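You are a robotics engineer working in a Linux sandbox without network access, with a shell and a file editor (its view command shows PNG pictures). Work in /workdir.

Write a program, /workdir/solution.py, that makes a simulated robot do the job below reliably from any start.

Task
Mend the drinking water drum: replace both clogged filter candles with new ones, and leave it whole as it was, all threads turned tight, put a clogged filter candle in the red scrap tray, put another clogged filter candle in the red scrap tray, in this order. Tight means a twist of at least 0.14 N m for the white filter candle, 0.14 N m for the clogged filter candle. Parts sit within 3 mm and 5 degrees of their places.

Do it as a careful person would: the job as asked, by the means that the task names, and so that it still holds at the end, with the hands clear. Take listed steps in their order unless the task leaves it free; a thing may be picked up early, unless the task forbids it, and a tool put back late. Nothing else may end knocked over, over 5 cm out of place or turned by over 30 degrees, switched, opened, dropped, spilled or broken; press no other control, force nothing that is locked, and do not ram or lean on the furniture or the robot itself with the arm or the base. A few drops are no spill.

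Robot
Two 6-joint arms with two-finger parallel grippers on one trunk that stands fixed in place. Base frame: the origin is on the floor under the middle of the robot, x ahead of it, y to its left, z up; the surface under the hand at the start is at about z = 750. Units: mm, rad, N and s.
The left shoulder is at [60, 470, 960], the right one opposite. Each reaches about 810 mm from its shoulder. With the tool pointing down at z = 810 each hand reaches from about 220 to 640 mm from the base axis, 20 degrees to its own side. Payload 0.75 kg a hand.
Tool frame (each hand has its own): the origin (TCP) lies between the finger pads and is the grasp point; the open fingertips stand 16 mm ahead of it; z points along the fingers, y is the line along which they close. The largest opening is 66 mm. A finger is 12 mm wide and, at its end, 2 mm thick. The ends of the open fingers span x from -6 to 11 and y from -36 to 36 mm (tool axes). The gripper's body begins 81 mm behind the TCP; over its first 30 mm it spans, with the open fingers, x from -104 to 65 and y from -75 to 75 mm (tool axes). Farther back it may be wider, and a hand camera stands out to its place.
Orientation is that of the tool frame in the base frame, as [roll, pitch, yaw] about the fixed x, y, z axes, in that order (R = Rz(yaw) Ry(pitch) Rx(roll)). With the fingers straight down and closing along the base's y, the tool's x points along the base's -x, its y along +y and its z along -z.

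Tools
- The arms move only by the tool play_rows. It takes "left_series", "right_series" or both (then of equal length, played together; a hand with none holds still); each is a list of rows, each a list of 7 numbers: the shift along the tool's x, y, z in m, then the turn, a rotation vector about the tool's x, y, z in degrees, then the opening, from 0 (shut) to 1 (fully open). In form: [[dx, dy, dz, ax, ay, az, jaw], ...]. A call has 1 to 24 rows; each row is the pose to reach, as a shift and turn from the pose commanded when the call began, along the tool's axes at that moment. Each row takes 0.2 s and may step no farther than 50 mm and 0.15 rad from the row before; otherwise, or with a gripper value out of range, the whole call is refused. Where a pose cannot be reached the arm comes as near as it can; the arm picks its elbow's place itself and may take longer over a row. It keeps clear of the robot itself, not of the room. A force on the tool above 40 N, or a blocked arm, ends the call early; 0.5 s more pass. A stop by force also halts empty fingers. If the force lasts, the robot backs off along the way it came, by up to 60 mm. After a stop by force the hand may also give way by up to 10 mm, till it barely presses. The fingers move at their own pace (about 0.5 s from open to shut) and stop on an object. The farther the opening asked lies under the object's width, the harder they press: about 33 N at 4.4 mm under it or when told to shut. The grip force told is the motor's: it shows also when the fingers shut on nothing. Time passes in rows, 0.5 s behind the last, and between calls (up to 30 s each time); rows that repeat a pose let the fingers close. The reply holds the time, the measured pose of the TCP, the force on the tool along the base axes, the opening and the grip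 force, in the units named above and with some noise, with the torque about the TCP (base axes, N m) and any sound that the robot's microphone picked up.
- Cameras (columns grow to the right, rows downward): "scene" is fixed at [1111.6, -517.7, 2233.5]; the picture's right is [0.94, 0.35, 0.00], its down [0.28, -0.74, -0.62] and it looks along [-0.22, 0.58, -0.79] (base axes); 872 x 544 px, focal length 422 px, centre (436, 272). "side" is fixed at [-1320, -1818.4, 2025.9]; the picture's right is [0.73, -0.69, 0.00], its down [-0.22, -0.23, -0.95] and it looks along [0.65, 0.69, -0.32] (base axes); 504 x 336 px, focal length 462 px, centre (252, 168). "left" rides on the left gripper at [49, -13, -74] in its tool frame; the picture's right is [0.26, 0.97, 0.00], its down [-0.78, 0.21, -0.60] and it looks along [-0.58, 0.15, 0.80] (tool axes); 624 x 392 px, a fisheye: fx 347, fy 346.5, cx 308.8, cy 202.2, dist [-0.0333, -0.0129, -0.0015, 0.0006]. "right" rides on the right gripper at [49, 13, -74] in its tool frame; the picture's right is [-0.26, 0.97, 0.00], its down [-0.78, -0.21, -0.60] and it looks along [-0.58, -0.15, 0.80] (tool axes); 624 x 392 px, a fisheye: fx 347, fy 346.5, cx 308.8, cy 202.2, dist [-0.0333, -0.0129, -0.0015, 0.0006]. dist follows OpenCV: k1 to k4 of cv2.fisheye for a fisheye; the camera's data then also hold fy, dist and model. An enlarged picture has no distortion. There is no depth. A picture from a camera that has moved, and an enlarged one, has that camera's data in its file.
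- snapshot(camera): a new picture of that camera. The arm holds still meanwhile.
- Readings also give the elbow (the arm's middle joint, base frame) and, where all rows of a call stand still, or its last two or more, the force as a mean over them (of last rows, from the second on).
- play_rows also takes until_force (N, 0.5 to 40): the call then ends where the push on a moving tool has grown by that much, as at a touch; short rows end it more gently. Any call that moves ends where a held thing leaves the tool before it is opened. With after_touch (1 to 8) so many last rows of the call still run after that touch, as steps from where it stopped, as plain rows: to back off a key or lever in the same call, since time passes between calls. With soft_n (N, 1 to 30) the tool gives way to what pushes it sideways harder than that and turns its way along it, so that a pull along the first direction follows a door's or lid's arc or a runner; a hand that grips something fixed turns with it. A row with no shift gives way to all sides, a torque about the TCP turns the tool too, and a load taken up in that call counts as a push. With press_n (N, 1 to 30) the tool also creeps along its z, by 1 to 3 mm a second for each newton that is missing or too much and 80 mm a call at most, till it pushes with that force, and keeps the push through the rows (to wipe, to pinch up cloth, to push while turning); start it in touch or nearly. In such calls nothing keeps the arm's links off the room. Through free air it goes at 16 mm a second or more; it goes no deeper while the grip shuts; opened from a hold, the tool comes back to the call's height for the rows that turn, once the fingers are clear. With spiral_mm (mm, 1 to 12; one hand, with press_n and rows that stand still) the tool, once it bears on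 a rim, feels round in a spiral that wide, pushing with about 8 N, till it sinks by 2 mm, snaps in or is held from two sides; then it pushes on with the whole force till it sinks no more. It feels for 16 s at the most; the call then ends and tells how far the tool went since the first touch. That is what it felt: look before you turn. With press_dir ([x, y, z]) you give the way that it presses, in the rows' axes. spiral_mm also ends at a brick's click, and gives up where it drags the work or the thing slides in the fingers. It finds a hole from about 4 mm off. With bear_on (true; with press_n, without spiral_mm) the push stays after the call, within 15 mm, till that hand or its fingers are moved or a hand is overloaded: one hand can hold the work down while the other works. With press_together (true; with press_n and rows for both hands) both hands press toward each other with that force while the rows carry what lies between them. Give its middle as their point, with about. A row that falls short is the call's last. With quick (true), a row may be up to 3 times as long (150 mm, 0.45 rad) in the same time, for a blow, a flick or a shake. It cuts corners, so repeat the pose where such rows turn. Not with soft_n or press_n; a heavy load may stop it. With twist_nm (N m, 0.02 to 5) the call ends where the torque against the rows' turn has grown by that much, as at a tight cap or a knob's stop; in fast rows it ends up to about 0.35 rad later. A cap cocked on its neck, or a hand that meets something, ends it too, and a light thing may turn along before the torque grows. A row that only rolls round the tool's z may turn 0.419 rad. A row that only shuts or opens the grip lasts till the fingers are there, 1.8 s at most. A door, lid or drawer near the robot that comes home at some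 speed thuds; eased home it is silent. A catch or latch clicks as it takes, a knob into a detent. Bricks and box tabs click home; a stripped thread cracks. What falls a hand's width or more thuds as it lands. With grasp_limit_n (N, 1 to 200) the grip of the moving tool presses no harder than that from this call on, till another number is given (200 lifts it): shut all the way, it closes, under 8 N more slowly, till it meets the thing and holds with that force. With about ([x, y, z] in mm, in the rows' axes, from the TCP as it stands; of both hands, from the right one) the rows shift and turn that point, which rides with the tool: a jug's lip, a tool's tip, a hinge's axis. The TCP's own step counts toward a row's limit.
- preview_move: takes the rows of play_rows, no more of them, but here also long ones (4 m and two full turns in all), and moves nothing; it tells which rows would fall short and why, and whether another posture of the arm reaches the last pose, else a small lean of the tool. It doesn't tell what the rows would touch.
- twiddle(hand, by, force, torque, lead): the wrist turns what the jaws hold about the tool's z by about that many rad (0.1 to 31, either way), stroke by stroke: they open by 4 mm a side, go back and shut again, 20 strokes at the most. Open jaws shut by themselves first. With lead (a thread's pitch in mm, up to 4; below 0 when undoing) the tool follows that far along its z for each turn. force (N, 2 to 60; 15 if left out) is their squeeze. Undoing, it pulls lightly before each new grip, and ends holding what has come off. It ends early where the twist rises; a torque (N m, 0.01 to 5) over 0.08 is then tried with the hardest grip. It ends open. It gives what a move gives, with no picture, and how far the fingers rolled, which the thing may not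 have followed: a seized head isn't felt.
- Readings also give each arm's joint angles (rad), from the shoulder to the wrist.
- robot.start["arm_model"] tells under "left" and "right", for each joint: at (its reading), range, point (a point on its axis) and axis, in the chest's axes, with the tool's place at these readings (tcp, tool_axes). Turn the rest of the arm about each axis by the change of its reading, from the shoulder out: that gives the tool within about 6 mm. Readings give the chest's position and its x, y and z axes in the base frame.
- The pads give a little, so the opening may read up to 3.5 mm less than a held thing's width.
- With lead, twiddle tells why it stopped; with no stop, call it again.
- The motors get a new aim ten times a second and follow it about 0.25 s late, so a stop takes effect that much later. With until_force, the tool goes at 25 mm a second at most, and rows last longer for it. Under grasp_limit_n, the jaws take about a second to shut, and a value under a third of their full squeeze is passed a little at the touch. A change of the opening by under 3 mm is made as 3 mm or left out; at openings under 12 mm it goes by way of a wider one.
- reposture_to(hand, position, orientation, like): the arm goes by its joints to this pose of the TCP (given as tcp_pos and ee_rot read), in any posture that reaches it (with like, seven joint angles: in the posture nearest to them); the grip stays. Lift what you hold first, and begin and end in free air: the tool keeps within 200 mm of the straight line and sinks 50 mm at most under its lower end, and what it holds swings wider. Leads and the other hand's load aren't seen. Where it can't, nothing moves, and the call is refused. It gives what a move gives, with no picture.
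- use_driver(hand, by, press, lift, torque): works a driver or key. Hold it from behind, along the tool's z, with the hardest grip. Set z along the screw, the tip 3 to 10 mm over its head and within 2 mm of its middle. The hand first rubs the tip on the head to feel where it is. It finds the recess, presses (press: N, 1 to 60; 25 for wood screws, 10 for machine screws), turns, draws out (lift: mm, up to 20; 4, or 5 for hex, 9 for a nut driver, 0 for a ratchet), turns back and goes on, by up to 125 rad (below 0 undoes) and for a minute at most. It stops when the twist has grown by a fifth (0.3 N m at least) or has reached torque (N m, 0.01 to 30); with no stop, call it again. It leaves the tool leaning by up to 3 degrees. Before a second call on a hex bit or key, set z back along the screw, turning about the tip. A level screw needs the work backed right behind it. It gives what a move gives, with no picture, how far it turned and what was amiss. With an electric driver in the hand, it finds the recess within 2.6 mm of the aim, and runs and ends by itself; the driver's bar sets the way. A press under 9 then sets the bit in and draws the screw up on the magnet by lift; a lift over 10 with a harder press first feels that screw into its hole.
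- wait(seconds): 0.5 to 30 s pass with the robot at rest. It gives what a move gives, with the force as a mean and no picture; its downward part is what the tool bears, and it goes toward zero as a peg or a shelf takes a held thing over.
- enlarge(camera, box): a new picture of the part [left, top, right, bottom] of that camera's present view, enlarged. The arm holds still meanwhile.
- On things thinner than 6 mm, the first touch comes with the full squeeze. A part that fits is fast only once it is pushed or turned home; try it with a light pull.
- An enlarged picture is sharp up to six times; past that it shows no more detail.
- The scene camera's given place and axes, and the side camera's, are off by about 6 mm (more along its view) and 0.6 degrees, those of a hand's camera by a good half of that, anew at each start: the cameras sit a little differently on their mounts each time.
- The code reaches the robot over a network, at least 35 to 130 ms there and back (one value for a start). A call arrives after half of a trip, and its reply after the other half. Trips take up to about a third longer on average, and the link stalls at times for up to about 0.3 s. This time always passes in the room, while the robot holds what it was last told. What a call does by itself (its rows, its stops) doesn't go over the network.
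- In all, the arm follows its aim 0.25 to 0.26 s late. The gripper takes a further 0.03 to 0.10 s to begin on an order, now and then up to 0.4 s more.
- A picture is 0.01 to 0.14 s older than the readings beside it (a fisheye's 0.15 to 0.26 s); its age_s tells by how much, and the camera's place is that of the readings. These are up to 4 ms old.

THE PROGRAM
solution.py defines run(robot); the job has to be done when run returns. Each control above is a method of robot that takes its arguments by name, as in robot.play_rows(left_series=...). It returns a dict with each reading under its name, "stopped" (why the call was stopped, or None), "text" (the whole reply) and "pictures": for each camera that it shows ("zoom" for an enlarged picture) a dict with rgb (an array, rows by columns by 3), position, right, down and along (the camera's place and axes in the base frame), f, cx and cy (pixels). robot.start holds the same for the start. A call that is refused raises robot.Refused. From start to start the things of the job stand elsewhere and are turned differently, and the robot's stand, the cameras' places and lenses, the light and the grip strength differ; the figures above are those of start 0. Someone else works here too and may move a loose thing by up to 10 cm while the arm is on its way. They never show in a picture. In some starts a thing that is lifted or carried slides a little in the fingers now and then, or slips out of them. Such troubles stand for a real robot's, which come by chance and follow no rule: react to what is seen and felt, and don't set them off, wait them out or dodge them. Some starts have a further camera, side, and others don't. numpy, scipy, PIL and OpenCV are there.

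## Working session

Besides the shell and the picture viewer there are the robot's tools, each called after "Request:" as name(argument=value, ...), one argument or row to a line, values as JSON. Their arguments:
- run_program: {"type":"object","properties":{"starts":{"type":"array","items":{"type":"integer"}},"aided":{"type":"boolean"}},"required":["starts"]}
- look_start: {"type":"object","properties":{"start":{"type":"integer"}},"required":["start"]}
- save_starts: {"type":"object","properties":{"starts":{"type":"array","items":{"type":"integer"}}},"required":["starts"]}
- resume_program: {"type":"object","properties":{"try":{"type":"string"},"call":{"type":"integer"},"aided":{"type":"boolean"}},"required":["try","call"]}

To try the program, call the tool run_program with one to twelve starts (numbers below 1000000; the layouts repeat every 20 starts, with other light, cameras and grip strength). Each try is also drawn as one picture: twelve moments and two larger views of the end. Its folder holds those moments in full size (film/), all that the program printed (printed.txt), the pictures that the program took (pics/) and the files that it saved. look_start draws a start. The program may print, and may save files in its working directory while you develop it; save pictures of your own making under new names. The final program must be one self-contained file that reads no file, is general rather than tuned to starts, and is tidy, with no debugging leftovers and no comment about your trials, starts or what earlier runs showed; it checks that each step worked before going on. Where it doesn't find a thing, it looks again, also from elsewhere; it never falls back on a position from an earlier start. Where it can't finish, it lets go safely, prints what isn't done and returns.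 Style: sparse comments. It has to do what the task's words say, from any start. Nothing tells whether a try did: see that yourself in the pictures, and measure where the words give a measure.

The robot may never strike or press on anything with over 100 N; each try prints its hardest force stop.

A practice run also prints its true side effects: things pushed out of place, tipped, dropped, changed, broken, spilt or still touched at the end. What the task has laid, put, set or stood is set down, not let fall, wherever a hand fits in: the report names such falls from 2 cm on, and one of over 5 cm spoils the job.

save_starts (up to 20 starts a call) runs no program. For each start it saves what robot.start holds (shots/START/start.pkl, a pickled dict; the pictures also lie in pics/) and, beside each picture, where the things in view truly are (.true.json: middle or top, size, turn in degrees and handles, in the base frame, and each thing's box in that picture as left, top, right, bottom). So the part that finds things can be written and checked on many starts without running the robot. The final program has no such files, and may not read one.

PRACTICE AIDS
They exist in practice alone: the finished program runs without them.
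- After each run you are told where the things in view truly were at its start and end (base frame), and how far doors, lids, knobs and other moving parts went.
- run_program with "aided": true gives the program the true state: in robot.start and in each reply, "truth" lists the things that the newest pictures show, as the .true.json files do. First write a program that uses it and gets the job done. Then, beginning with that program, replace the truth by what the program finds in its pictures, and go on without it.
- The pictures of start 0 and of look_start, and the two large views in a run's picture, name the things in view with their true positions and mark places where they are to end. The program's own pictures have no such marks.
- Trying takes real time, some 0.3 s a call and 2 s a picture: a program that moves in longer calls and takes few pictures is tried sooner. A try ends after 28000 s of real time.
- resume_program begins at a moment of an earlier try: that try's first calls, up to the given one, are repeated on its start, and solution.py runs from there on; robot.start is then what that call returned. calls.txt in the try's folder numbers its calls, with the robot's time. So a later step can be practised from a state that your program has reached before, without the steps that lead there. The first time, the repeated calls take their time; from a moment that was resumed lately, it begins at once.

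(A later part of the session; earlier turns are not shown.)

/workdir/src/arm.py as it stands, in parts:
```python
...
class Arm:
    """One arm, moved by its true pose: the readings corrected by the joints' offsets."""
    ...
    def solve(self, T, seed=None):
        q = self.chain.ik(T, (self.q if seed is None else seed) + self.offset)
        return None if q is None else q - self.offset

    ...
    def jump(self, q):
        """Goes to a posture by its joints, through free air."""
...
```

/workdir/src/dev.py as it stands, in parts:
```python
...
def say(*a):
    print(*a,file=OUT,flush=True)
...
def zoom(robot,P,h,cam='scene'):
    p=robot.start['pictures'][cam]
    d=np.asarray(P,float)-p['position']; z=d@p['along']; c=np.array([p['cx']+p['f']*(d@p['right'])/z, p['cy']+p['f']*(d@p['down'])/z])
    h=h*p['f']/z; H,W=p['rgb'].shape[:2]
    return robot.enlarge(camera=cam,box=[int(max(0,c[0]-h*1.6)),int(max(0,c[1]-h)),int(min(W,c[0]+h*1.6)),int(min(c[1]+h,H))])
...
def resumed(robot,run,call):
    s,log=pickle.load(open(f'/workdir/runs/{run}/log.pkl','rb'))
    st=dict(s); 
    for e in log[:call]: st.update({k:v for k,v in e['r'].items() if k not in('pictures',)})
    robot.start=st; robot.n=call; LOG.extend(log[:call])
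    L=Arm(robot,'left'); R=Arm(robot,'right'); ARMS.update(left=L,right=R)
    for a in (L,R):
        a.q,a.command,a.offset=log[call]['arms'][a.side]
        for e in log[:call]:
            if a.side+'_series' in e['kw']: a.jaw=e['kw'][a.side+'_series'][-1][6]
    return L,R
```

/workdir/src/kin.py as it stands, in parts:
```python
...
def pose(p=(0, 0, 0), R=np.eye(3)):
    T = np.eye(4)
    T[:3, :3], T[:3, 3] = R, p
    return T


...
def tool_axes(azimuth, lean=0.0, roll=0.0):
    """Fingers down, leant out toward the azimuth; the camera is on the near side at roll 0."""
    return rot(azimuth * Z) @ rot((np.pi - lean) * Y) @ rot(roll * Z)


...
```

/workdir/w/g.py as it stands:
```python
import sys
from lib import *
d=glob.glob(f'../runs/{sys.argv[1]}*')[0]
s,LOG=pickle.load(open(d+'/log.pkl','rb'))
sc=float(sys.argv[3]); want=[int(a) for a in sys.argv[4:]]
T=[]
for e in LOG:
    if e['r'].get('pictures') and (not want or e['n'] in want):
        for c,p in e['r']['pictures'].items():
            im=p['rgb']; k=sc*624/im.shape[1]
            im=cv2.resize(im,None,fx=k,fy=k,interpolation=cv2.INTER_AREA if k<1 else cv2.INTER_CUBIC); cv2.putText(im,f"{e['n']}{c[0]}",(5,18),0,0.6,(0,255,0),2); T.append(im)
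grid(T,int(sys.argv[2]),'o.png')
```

```bash
cd /workdir; cut -c1-250 runs/008*/log.txt | sed 's/clogged/c/g' | tail -n +4
```

```text
#76 t101.9 play l 2  [482.8, 403.5, 925.7] q [ 0.12  0.29  1.63  0.09  1.2  -2.81] F [3.7, 0.4, 5.8] M [0.1, 0.32, -0.01] w 62.4
#77 t103.3 play l 4  [484.7, 406.1, 894.0] q [ 0.11  0.34  1.68  0.09  1.11 -2.8 ] F [4.0, -0.6, 5.9] M [0.07, 0.34, -0.06] w 62.4
#78 t104.5 play l 2  [484.6, 406.0, 893.5] q [ 0.11  0.34  1.68  0.09  1.11 -2.8 ] F [-1.4, 0.5, 7.8] M [0.01, -0.03, -0.06] w 46.2
#79 snapshot left 
   truth [('c', [486.0, 406.0, 856.0], -75.0, 0), ('c', [488.0, 306.0, 849.0], -89.0, 0), ('filter ', [487.0, 356.0, 838.0], -89.0, 0)]
   T [486.39 404.15 893.17] [-0. -0. -1.]
#80 t105.8 play l 3  [485.5, 405.5, 893.6] q [ 0.11  0.34  1.68  0.09  1.11 -1.77] F [3.0, -1.2, 9.8] M [0.16, 0.32, -0.12] w 46.2
#81 t106.8 play l 2  [483.3, 406.6, 898.2] q [ 0.11  0.34  1.67  0.09  1.14 -1.75] F [-4.8, 0.8, -10.5] M [-0.13, -0.33, 0.01] w 46.2
#82 snapshot left 
   truth [('c', [483.0, 409.0, 860.0], -15.0, 1), ('c', [487.0, 307.0, 849.0], -89.0, 0), ('filter ', [486.0, 357.0, 838.0], -89.0, 0)]
   T [485.44 405.88 897.  ] [-0.01  0.   -1.  ]
#83 t107.8 play l 2  [485.3, 405.9, 895.7] q [ 0.11  0.34  1.68  0.09  1.11 -1.76] F [14.9, -1.4, 2.8] M [0.12, 0.65, -0.01] w 46.2
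#84 t109.0 play l 3  [485.7, 406.3, 895.2] q [ 0.11  0.33  1.68  0.09  1.1  -0.73] F [13.7, 0.0, -1.7] M [0.23, 0.33, -0.02] w 46.2
#85 t110.0 play l 2  [483.1, 405.0, 898.7] q [ 0.11  0.33  1.67  0.09  1.13 -0.72] F [-3.3, 0.6, -10.7] M [0.0, -0.32, -0.01] w 46.2
#86 snapshot left 
   truth [('c', [482.0, 406.0, 860.0], 43.0, 1), ('c', [487.0, 307.0, 849.0], -88.0, 0), ('filter ', [485.0, 357.0, 838.0], -88.0, 0)]
   T [484.91 403.75 898.1 ] [-0.01 -0.   -1.  ]
#87 t111.0 play l 2  [485.7, 405.3, 896.2] q [ 0.11  0.33  1.68  0.09  1.1  -0.73] F [15.8, -1.7, 0.3] M [-0.03, 0.51, 0.04] w 46.2
#88 t112.2 play l 3  [485.7, 407.4, 895.5] q [0.11 0.33 1.68 0.08 1.1  0.3 ] F [9.0, -0.1, -4.6] M [0.01, 0.02, 0.05] w 46.2
#89 t113.2 play l 2  [483.6, 406.4, 900.0] q [0.11 0.33 1.67 0.09 1.13 0.31] F [-2.8, 0.4, -10.5] M [0.0, -0.33, -0.04] w 46.2
#90 snapshot left 
   truth [('c', [482.0, 406.0, 861.0], 103.0, 2), ('c', [487.0, 306.0, 849.0], -88.0, 0), ('filter ', [485.0, 356.0, 838.0], -88.0, 0)]
   T [485.93 404.92 899.35] [-0.  0. -1.]
#91 t114.2 play l 2  [481.3, 405.1, 919.5] q [0.12 0.31 1.63 0.09 1.22 0.31] F [-1.1, 0.6, -11.6] M [-0.11, -0.32, 0.05] w 46.2
#92 snapshot left 
   truth [('c', [479.0, 405.0, 881.0], 103.0, 2), ('c', [487.0, 306.0, 849.0], -88.0, 0)]
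   T [483.3  404.67 918.56] [-0.02  0.01 -1.  ]
#93 t115.3 play l 2  [481.3, 404.6, 920.2] q [0.12 0.31 1.62 0.09 1.22 0.  ] F [-1.7, 0.6, -10.8] M [0.06, -0.36, 0.03] w 46.2
#94 snapshot left 
   truth [('c', [479.0, 406.0, 882.0], 85.0, 3), ('c', [487.0, 306.0, 849.0], -88.0, 0)]
   T [483.47 404.44 920.27] [-0.02  0.01 -1.  ]
#95 t116.3 play l 2  [461.0, 407.0, 919.1] q [0.12 0.25 1.72 0.09 1.18 0.  ] F [19.6, -1.2, -2.4] M [-0.07, 0.35, 0.01] w 46.2
#96 t117.3 play l 2  [461.5, 406.8, 922.0] q [0.12 0.25 1.72 0.09 1.19 0.  ] F [2.5, -0.5, -9.0] M [-0.04, 0.19, -0.02] w 46.2
#97 snapshot left 
   truth [('c', [459.0, 408.0, 883.0], 85.0, 3), ('c', [487.0, 306.0, 849.0], -88.0, 0)]
   T [463.6  406.91 921.92] [-0.02  0.01 -1.  ]
#98 t118.4 play l 2  [446.2, 410.0, 922.2] q [0.11 0.21 1.78 0.09 1.18 0.  ] F [16.7, -3.0, -2.3] M [0.05, 0.34, 0.02] w 46.2
#99 snapshot left 
   truth [('c', [443.0, 412.0, 884.0], 85.0, 3), ('c', [487.0, 306.0, 849.0], -88.0, 0)]
   T [448.88 410.84 921.84] [-0.03  0.01 -1.  ]
#100 t119.6 play l 3  [448.4, 409.4, 972.8] q [0.11 0.16 1.67 0.09 1.33 0.  ] F [-1.4, -0.7, -10.9] M [0.0, -0.35, 0.01] w 46.2
#101 snapshot left 
   truth [('c', [446.0, 411.0, 934.0], 85.0, 3), ('c', [487.0, 306.0, 849.0], -88.0, 0)]
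   T [450.93 410.56 972.98] [-0.03  0.01 -1.  ]
Traceback (most recent call last):
  File "solution.py", line 245, in run
    try: main(Spy(robot))
         ~~~~^^^^^^^^^^^^
  File "solution.py", line 285, in main
    L.move(up(L.T,50)); snap('clog'); zoom(robot,c-[0,0,60],120)
                                      ~~~~^^^^^^^^^^^^^^^^^^^^^^
  File "solution.py", line 237, in zoom
    p=robot.start['pictures'][cam]
      ~~~~~~~~~~~~~~~~~~~~~~~^^^^^
KeyError: 'scene'
```

```bash
cd /workdir/w; python3 g.py 008 2 1.2 94 97 99 101
```

```text
(no output)
```

View /workdir/w/o.png

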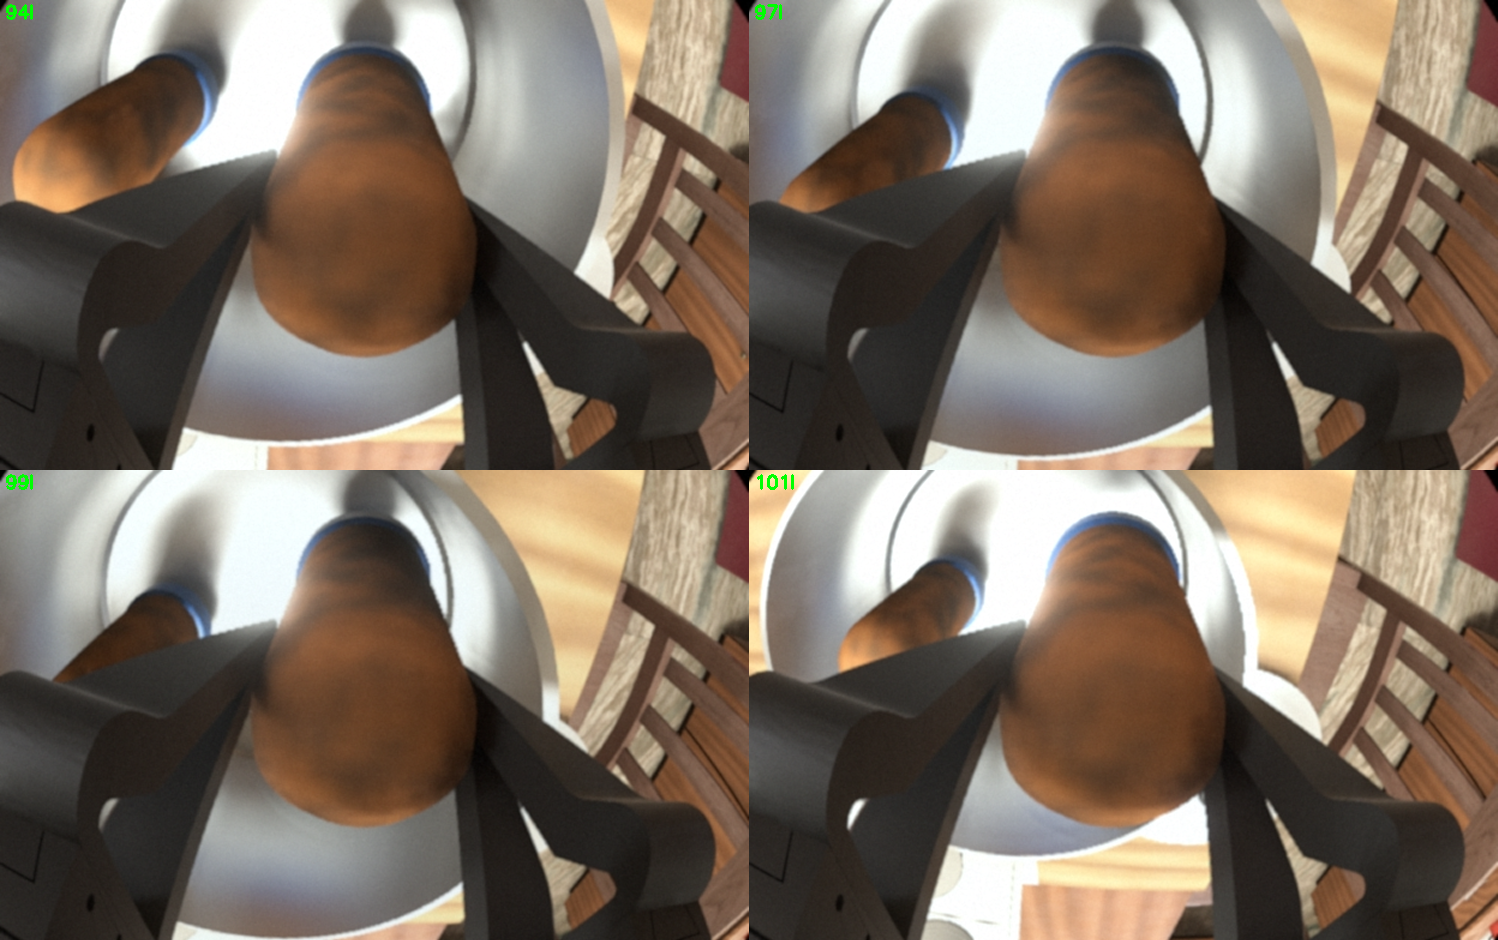

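```bash
cd /workdir
sed -i "s/st.update({k:v for k,v in e\['r'\].items() if k not in('pictures',)})/st.update({k:v for k,v in e['r'].items() if k not in('pictures',)})/; s/    st=dict(s); $/    st=dict(s); st['pictures']=pickle.load(open('\/workdir\/shots\/%d\/start.pkl'%(int(run.split('start')[1])%20),'rb'))['pictures']/" src/dev.py
cat > src/m5.py <<'E'
def main(robot):
    L=Arm(robot,'left'); R=Arm(robot,'right'); ARMS.update(left=L,right=R)
    cam=robot.start['pictures']['scene']['position']
    L.jump(L.solve(pose([400,450,1080],tool_axes(0))))
    p=np.array([380,-230,1060.]); a=np.arctan2(*(cam-p)[1::-1])
    for az in (a+np.pi/2,a+np.pi):
        R.jump(R.solve(pose(p,tool_axes(az)))); zoom(robot,p+[0,0,90],150); say(R.T)
    R.jump(R.solve(pose([400,-100,1080],tool_axes(0.5))))
    zoom(robot,[150,-470,850],260); zoom(robot,[150,-470,850],260,'side')
    R.jump(R.solve(pose([330,-450,1080],tool_axes(0,0,3.0)),seed=np.array([0,0,1.5,0,1.5,3]))); robot.snapshot(camera='right')
E
cat src/kin.py src/arm.py src/dev.py src/m5.py > solution.py
```

```text
(no output)
```

Request:
run_program(
  starts=[6],
  aided=true,
)

```text
start 6: the program ran to its end; ended at 7 s after 8 calls; force stops 0; side effects: none; picture: runs/009_start6/film.png
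truly, at the start (base frame, mm): drum lid middle [430.0, 200.0, 930.0], turned -90.0 degrees; white filter candle middle [335.0, -245.0, 826.0], turned -90.0 degrees; white filter candle middle [335.0, -335.0, 826.0], turned -90.0 degrees; scrap top [473.0, -285.0, 763.0], turned -90.0 degrees; filter drum middle [430.0, 200.0, 838.0], turned -90.0 degrees; filter board middle [565.0, 0.0, 762.0], turned -90.0 degrees; red scrap tray middle [473.0, -285.0, 786.0], turned -90.0 degrees
truly, at the end (base frame, mm): drum lid middle [430.0, 200.0, 930.0], turned -90.0 degrees; white filter candle middle [335.0, -245.0, 826.0], turned -90.0 degrees; white filter candle middle [335.0, -335.0, 826.0], turned -90.0 degrees; scrap top [473.0, -285.0, 763.0], turned -90.0 degrees; red scrap tray middle [473.0, -285.0, 786.0], turned -90.0 degrees; filter board middle [565.0, 0.0, 762.0], turned -90.0 degrees; filter drum middle [430.0, 200.0, 838.0], turned -90.0 degrees; filter leaflet middle [746.0, -6.0, 892.0], turned -90.0 degrees
Traceback (most recent call last):
  File "solution.py", line 245, in run
    try: main(Spy(robot))
         ~~~~^^^^^^^^^^^^
  File "solution.py", line 269, in main
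    R.jump(R.solve(pose([330,-450,1080],tool_axes(0,0,3.0)),seed=np.array([0,0,1.5,0,1.5,3]))); robot.snapshot(camera='right')
    ~~~~~~^^^^^^^^^^^^^^^^^^^^^^^^^^^^^^^^^^^^^^^^^^^^^^^^^^^^^^^^^^^^^^^^^^^^^^^^^^^^^^^^^^^^
  File "solution.py", line 201, in jump
    command = q - np.where(q > self.q, *self.lag)
                           ^^^^^^^^^^
TypeError: '<' not supported between instances of 'float' and 'NoneType'
```

```bash
cd /workdir/w; cut -c1-150 ../runs/009*/log.txt; python3 g.py 009 2 1.3
```

```text
#1 t1.9 repo l 0  [399.7, 449.8, 1079.0] q [ 0.06 -0.06  1.58  0.    1.62  0.05] F [14.4, -1.8, 5.9] M [-0.01, 0.37, 0.05] w 66.0
#2 t2.9 repo r 0  [379.9, -229.6, 1057.8] q [0.64 0.14 1.4  0.   1.61 1.11] F [15.5, 11.7, 6.5] M [-0.29, 0.19, 0.01] w 66.0
#3 enlarge scene 
[[  -0.89    0.45   -0.01  380.06]
 [   0.45    0.89   -0.   -229.94]
 [   0.     -0.     -1.   1058.1 ]
 [   0.      0.      0.      1.  ]]
#4 t4.9 repo r 0  [380.9, -228.9, 1059.3] q [ 0.64  0.14  1.4   0.    1.6  -0.46] F [0.1, -0.1, -6.7] M [0.17, -0.02, 0.0] w 66.0
#5 enlarge scene 
[[  -0.45   -0.89    0.    380.87]
 [  -0.89    0.45    0.   -229.03]
 [  -0.     -0.     -1.   1058.9 ]
 [   0.      0.      0.      1.  ]]
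#6 t6.7 repo r 0  [398.3, -99.4, 1081.2] q [0.83 0.62 0.58 0.   1.94 0.33] F [-19.0, -21.8, -15.5] M [0.33, -0.22, 0.05] w 66.0
#7 enlarge scene 
#8 enlarge side 
Traceback (most recent call last):
  File "solution.py", line 245, in run
    try: main(Spy(robot))
         ~~~~^^^^^^^^^^^^
  File "solution.py", line 269, in main
    R.jump(R.solve(pose([330,-450,1080],tool_axes(0,0,3.0)),seed=np.array([0,0,1.5,0,1.5,3]))); robot.snapshot(camera='right')
    ~~~~~~^^^^^^^^^^^^^^^^^^^^^^^^^^^^^^^^^^^^^^^^^^^^^^^^^^^^^^^^^^^^^^^^^^^^^^^^^^^^^^^^^^^^
  File "solution.py", line 201, in jump
    command = q - np.where(q > self.q, *self.lag)
                           ^^^^^^^^^^
TypeError: '<' not supported between instances of 'float' and 'NoneType'
```

View /workdir/w/o.png

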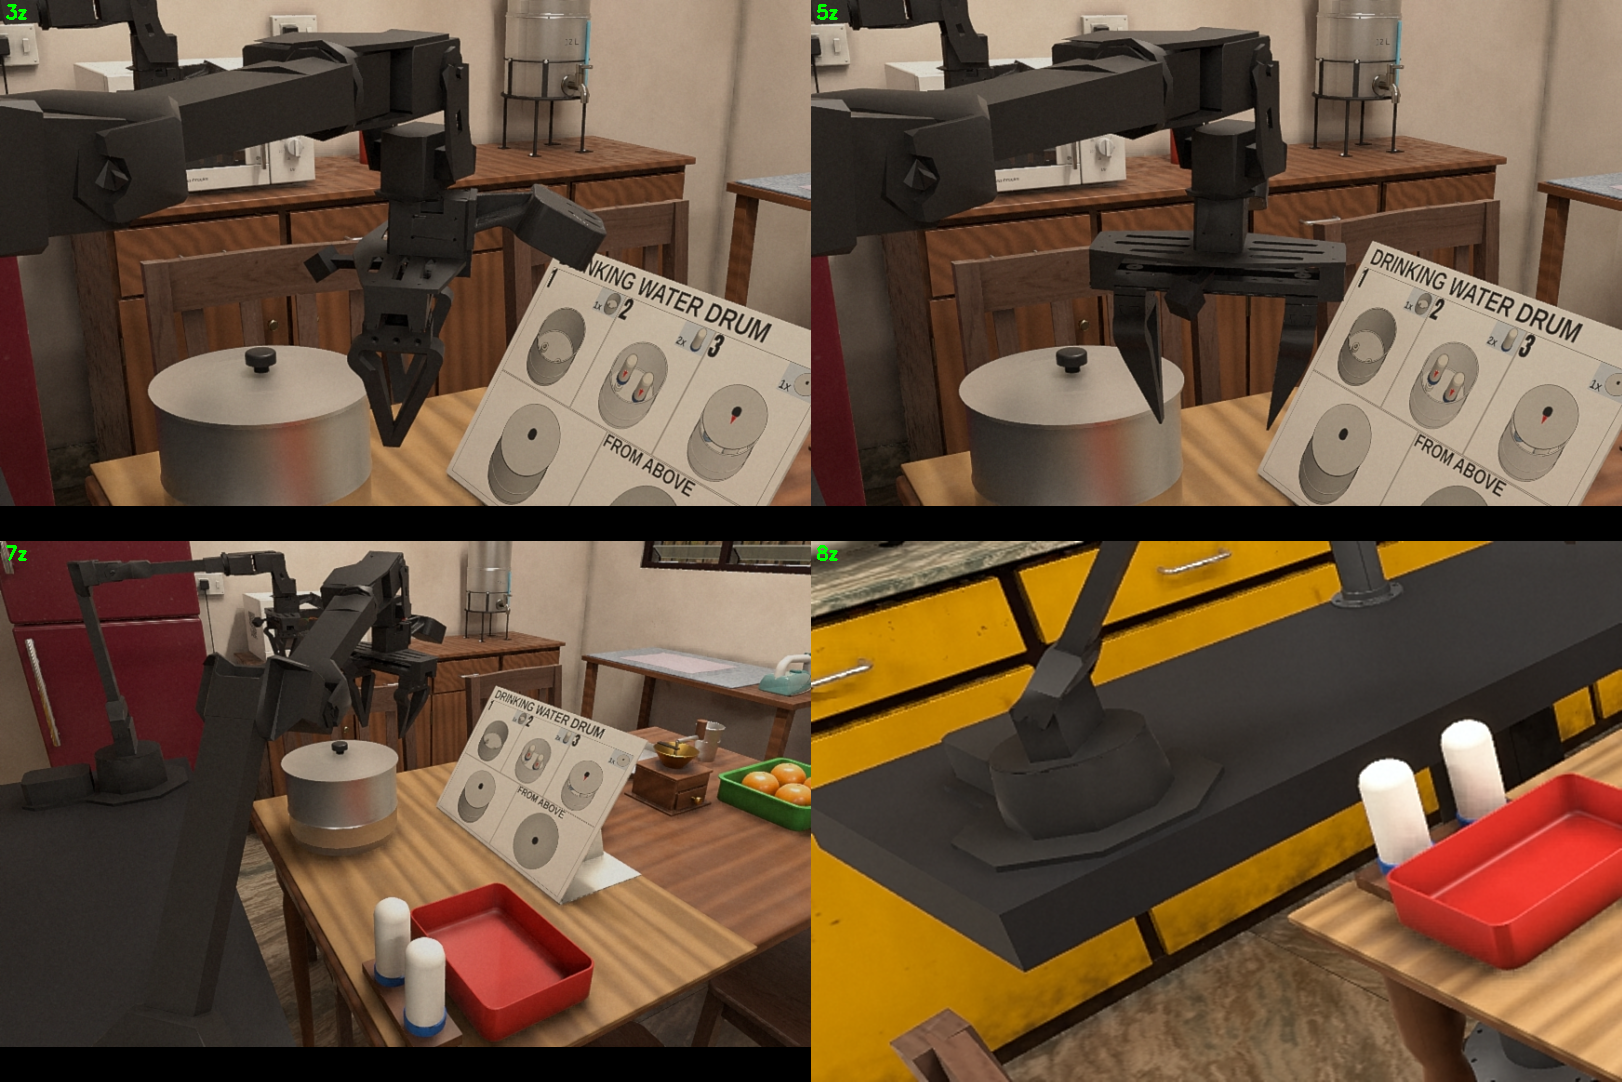

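```bash
cd /workdir && ls -la . src w runs && cat src/kin.py src/arm.py src/dev.py
```

```text
.:
total 48
drwxr-xr-x  8 agent agent  4096 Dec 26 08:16 .
drwxr-xr-x 22 root  root   4096 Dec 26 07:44 ..
drwxr-xr-x  2 agent agent  4096 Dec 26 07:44 pics
drwxr-xr-x 12 agent agent  4096 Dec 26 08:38 runs
drwxr-xr-x 22 agent agent  4096 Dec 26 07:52 shots
-rw-r--r--  1 agent agent 11643 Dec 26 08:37 solution.py
drwxr-xr-x  2 agent agent  4096 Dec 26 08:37 src
drwxr-xr-x  3 agent agent  4096 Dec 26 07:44 start0
drwxr-xr-x  2 agent agent  4096 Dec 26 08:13 w

runs:
total 48
drwxr-xr-x 12 agent agent 4096 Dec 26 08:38 .
drwxr-xr-x  8 agent agent 4096 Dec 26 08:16 ..
drwxr-xr-x  4 agent agent 4096 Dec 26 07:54 002_start6
drwxr-xr-x  4 agent agent 4096 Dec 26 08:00 003_start0
drwxr-xr-x  4 agent agent 4096 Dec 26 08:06 004_start2
drwxr-xr-x  4 agent agent 4096 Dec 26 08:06 004_start8
drwxr-xr-x  4 agent agent 4096 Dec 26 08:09 005_start2
drwxr-xr-x  4 agent agent 4096 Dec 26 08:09 005_start8
drwxr-xr-x  4 agent agent 4096 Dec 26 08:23 006_start8
drwxr-xr-x  4 agent agent 4096 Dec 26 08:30 007_start8
drwxr-xr-x  4 agent agent 4096 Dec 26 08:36 008_start8
drwxr-xr-x  4 agent agent 4096 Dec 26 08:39 009_start6

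src:
total 44
drwxr-xr-x 2 agent agent 4096 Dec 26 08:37 .
drwxr-xr-x 8 agent agent 4096 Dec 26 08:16 ..
-rw-r--r-- 1 agent agent 5215 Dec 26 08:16 arm.py
-rw-r--r-- 1 agent agent 2900 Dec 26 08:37 dev.py
-rw-r--r-- 1 agent agent 2470 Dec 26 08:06 e2.py
-rw-r--r-- 1 agent agent 2885 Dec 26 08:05 kin.py
-rw-r--r-- 1 agent agent 1040 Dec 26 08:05 m2.py
-rw-r--r-- 1 agent agent 1419 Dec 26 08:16 m3.py
-rw-r--r-- 1 agent agent 1543 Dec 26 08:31 m4.py
-rw-r--r-- 1 agent agent  643 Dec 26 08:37 m5.py

w:
total 13000
drwxr-xr-x 2 agent agent    4096 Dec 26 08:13 .
drwxr-xr-x 8 agent agent    4096 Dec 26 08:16 ..
-rw-r--r-- 1 agent agent     558 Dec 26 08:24 g.py
-rw-r--r-- 1 agent agent    1253 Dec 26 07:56 lib.py
-rw-r--r-- 1 agent agent     986 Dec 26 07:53 mont.py
-rw-r--r-- 1 agent agent 2339712 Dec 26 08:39 o.png
-rw-r--r-- 1 agent agent 2879978 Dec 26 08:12 o_005_start2.png
-rw-r--r-- 1 agent agent 2637303 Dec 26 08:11 o_005_start8.png
-rw-r--r-- 1 agent agent 3155351 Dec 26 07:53 scenes0.png
-rw-r--r-- 1 agent agent 2243176 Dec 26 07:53 scenes1.png
-rw-r--r-- 1 agent agent     613 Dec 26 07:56 t1.py
-rw-r--r-- 1 agent agent     678 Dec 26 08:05 t2.py
-rw-r--r-- 1 agent agent    1060 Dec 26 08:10 t3.py
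-rw-r--r-- 1 agent agent     859 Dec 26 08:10 t4.py
-rw-r--r-- 1 agent agent    3795 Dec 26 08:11 t5.py
-rw-r--r-- 1 agent agent    2567 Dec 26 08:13 t6.py
import cv2
import numpy as np
from scipy.spatial.transform import Rotation

X, Y, Z = np.eye(3)
norm = np.linalg.norm
rad = np.radians


def unit(v):
    return np.asarray(v, float) / (norm(v) + 1e-12)


def rot(v):
    return cv2.Rodrigues(np.asarray(v, float))[0]


def rotvec(R):
    return Rotation.from_matrix(R[:3, :3]).as_rotvec()


def pose(p=(0, 0, 0), R=np.eye(3)):
    T = np.eye(4)
    T[:3, :3], T[:3, 3] = R, p
    return T


def inv(T):
    return pose(-T[:3, :3].T @ T[:3, 3], T[:3, :3].T)


def apply(T, points):
    return np.asarray(points, float) @ T[:3, :3].T + T[:3, 3]


def gap(A, B):
    """Shift and turn that take pose A to pose B, in base axes."""
    return np.r_[B[:3, 3] - A[:3, 3], rotvec(B[:3, :3] @ A[:3, :3].T)]


def nudged(T, d):
    return pose(T[:3, 3] + d[:3], rot(d[3:]) @ T[:3, :3])


def heading(angle):
    return np.array([np.cos(angle), np.sin(angle), 0.0])


def tool_axes(azimuth, lean=0.0, roll=0.0):
    """Fingers down, leant out toward the azimuth; the camera is on the near side at roll 0."""
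    return rot(azimuth * Z) @ rot((np.pi - lean) * Y) @ rot(roll * Z)


class Chain:
    def __init__(self, start, side):
        model = start['arm_model'][side]
        chest = pose(start['chest position'], np.array(start['chest axes']).T)
        self.live = [i for i, a in enumerate(model['axis']) if norm(a) > 0.5]
        self.q0 = np.array(model['at'])[self.live]
        self.limits = np.array(model['range'])[self.live]
        self.axes = [unit(chest[:3, :3] @ model['axis'][i]) for i in self.live]
        self.points = apply(chest, model['point'])[self.live]
        axes = Rotation.from_matrix(np.array(model['tool_axes']).T).as_matrix()
        self.home = chest @ pose(model['tcp'], axes)
        self.shoulder = self.points[1]

    def forward(self, q):
        """The tool's pose and its Jacobian."""
        R, p, axes, points = np.eye(3), np.zeros(3), [], []
        for axis, point, turn in zip(self.axes, self.points, q - self.q0):
            axes.append(R @ axis)
            points.append(R @ point + p)
            R = R @ rot(axis * turn)
            p = points[-1] - R @ point
        T = pose(p, R) @ self.home
        return T, np.hstack([np.cross(axes, T[:3, 3] - np.array(points)), axes]).T

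    def fk(self, q):
        return self.forward(q)[0]

    def ik(self, T, seed):
        """Joint angles for a pose, on the seed's branch; None where there are none."""
        q, weight = np.array(seed, float), np.r_[1, 1, 1, 200, 200, 200]
        for _ in range(60):
            here, J = self.forward(q)
            e, J = gap(here, T) * weight, J * weight[:, None]
            if norm(e) < 0.02:
                return q
            step = np.linalg.solve(J.T @ J + np.eye(6) * (1 + 0.02 * e @ e), J.T @ e)
            q = np.clip(q + step * min(1, 0.5 / abs(step).max()), *self.limits.T)
        return None


class Trouble(Exception):
    pass


class Arm:
    """One arm, moved by its true pose: the readings corrected by the joints' offsets."""

    def __init__(self, robot, side):
        self.robot, self.side = robot, side
        self.chain = Chain(robot.start, side)
        self.offset = np.zeros(6)
        self.jaw = 1.0
        # How far each joint comes to rest from its command, after rising and after falling.
        self.lag = rad([[-0.25, 0.4, -0.3, -0.15, -0.2, -0.3], [0.25, 1.9, 0.8, 0.15, 0.3, 0.3]])
        self.read(robot.start)
        self.command = self.q.copy()

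    def read(self, reply):
        self.reply = reply
        self.q = np.array(reply[self.side + '_joint angles'])[self.chain.live]
        self.width = reply[self.side + '_gripper_width']
        return reply

    @property
    def T(self):
        return self.chain.fk(self.q + self.offset)

    def azimuth(self, p):
        d = np.asarray(p) - self.chain.shoulder
        return np.arctan2(d[1], d[0])

    def solve(self, T, seed=None):
        q = self.chain.ik(T, (self.q if seed is None else seed) + self.offset)
        return None if q is None else q - self.offset

    def line(self, goal, step):
        """Joint angles along the straight way to a pose."""
        start = self.T
        d = gap(start, goal)
        n = int(max(1, np.ceil(norm(d[:3]) / step), np.ceil(norm(d[3:]) / 0.13)))
        path = [self.q]
        for k in range(1, n + 1):
            path.append(self.solve(nudged(start, d * k / n), path[-1]))
            if path[-1] is None:
                raise Trouble(f'the {self.side} hand cannot reach {goal[:3, 3].round()}')
        return path[1:]

    def play(self, commands, **options):
        """Plays joint commands as rows."""
        fine = [self.command]
        for q in commands:
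            last = fine[-1]
            d = gap(self.chain.fk(last), self.chain.fk(q))
            rolling = abs(q - last)[:5].max() < 1e-9
            n = int(max(1, np.ceil(norm(d[:3]) / 45), np.ceil(norm(d[3:]) / (0.41 if rolling else 0.14))))
            fine += [last + (q - last) * k / n for k in range(1, n + 1)]
        for i in range(1, len(fine), 24):
            base, rows, turn = inv(self.chain.fk(self.command)), [], np.zeros(3)
            for q in fine[i:i + 24]:
                D = base @ self.chain.fk(q)
                v = rotvec(D)
                turn = min((v + k * 2 * np.pi * unit(v) for k in (0, -1, 1)), key=lambda w: norm(w - turn))
                rows.append([*map(float, D[:3, 3] / 1000), *map(float, np.degrees(turn)), self.jaw])
            before = self.q - self.command
            reply = self.read(self.robot.play_rows(**{self.side + '_series': rows}, **options))
            self.command = q
            if reply['stopped'] or 'press_n' in options:
                self.command = self.q - (0 if 'measured one' in (reply['stopped'] or '') else before)
            if reply['stopped']:
                break
        return reply

    def follow(self, path, learn=True, **options):
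        """Follows joint angles, each joint led by what its friction holds it back."""
        lag, last, way, commands = self.q - self.command, self.q.copy(), np.zeros(6), []
        first = self.q.copy()
        for q in path:
            moves = abs(q - last) > 0.0012
            way = np.where(moves, np.sign(q - last), way)
            lag = np.where(moves, np.where(way > 0, *self.lag), lag)
            last = np.where(moves, q, last)
            commands.append(np.clip(last - lag, *(self.chain.limits + [0.01, -0.01]).T))
        reply = self.play(commands + commands[-1:], **options)
        if learn and not reply['stopped'] and not options:
            self.learn(first, way)
        return reply

    def learn(self, first, way):
        lag = self.q - self.command
        for j in np.flatnonzero(way):
            side = int(way[j] < 0)
            moved = (self.q[j] - first[j]) * way[j] > 0.001
            self.lag[side, j] = lag[j] if moved else lag[j] - way[j] * 0.001
            self.lag[1 - side, j] = (min if side else max)(self.lag[1 - side, j], self.lag[side, j])

    def move(self, goal, step=25.0, within=None, **options):
        """Goes straight to a pose, and corrects till it is within so many mm."""
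        reply = self.follow(self.line(goal, step), **options)
        for _ in range(4 if within else 0):
            d = gap(self.T, goal)
            if reply['stopped'] or (norm(d[:3]) < within and norm(d[3:]) < within * 0.008):
                break
            reply = self.follow(self.line(goal, step))
        return reply

    def jump(self, q):
        """Goes to a posture by its joints, through free air."""
        command = q - np.where(q > self.q, *self.lag)
        T = self.chain.fk(command)
        like = np.zeros(7)
        like[self.chain.live] = command
        reply = self.read(self.robot.reposture_to(
            hand=self.side, position=T[:3, 3].tolist(), like=like.tolist(),
            orientation=Rotation.from_matrix(T[:3, :3]).as_euler('xyz').tolist()))
        self.command = command
        return reply

    def grip(self, jaw, **options):
        self.jaw = jaw
        return self.play([self.command] * 2, **options)

import pickle, time, os, sys, traceback
np.set_printoptions(precision=2,suppress=True,linewidth=200)
LOG=[]; OUT=open('log.txt','w'); ARMS={}
def say(*a):
    print(*a,file=OUT,flush=True)
class Spy:
    def __init__(s,r): s.r=r; s.start=r.start; s.Refused=r.Refused; s.n=0; s.t=0
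    def __getattr__(s,name):
        def call(**kw):
            try: r=getattr(s.r,name)(**kw)
            except s.Refused as e:
                say('REFUSED',name,e); raise
            s.n+=1; s.t=r.get('t',s.t)
            LOG.append(dict(n=s.n,name=name,kw=kw,r=r,arms={k:(a.q.copy(),a.command.copy(),a.offset.copy()) for k,a in ARMS.items()}))
            side=kw.get('hand') or ('left' if 'left_series' in kw else 'right' if 'right_series' in kw else None)
            if side and side+'_tcp_pos' in r:
                extra=[l for l in r['text'].split('\n') if not l.startswith(('t:','left_','right_','chest','left joints','right joints'))]
                say(f'#{s.n} t{s.t} {name[:4]} {side[0]}',len(kw.get(side+'_series',[])),{k:v for k,v in kw.items() if k not in('hand','left_series','right_series','position','orientation','like')} or '',r[side+'_tcp_pos'],'q',np.array(r[side+'_joint angles'])[[0,1,3,4,5,6]],'F',r[side+'_force'],'M',r[side+'_ft_torque'],'w',r[side+'_gripper_width'],*extra)
            else: say(f'#{s.n}',name,kw.get('camera',''),r['text'] if name=='preview_move' else '')
            return r
        return call
def zoom(robot,P,h,cam='scene'):
    p=robot.start['pictures'][cam]
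    d=np.asarray(P,float)-p['position']; z=d@p['along']; c=np.array([p['cx']+p['f']*(d@p['right'])/z, p['cy']+p['f']*(d@p['down'])/z])
    h=h*p['f']/z; H,W=p['rgb'].shape[:2]
    return robot.enlarge(camera=cam,box=[int(max(0,c[0]-h*1.6)),int(max(0,c[1]-h)),int(min(W,c[0]+h*1.6)),int(min(c[1]+h,H))])
def thing(r,name): return [np.array(o['centre']) for o in r['truth'] if o['name']==name]
def tell(r,*names):
    say('   truth',[(o['name'][:7],o['centre'],o['yaw'],o['tilt']) for o in r.get('truth',[]) if any(n in o['name'] for n in names)])
def run(robot):
    try: main(Spy(robot))
    except Exception:
        say(traceback.format_exc()); print(traceback.format_exc()[-600:])
    finally: pickle.dump((robot.start,LOG),open('log.pkl','wb'))
def resumed(robot,run,call):
    s,log=pickle.load(open(f'/workdir/runs/{run}/log.pkl','rb'))
    st=dict(s); st['pictures']=pickle.load(open('/workdir/shots/%d/start.pkl'%(int(run.split('start')[1])%20),'rb'))['pictures']
    for e in log[:call]: st.update({k:v for k,v in e['r'].items() if k not in('pictures',)})
    robot.start=st; robot.n=call; LOG.extend(log[:call])
    L=Arm(robot,'left'); R=Arm(robot,'right'); ARMS.update(left=L,right=R)
    for a in (L,R):
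        a.q,a.command,a.offset=log[call]['arms'][a.side]
        for e in log[:call]:
            if a.side+'_series' in e['kw']: a.jaw=e['kw'][a.side+'_series'][-1][6]
    return L,R
```

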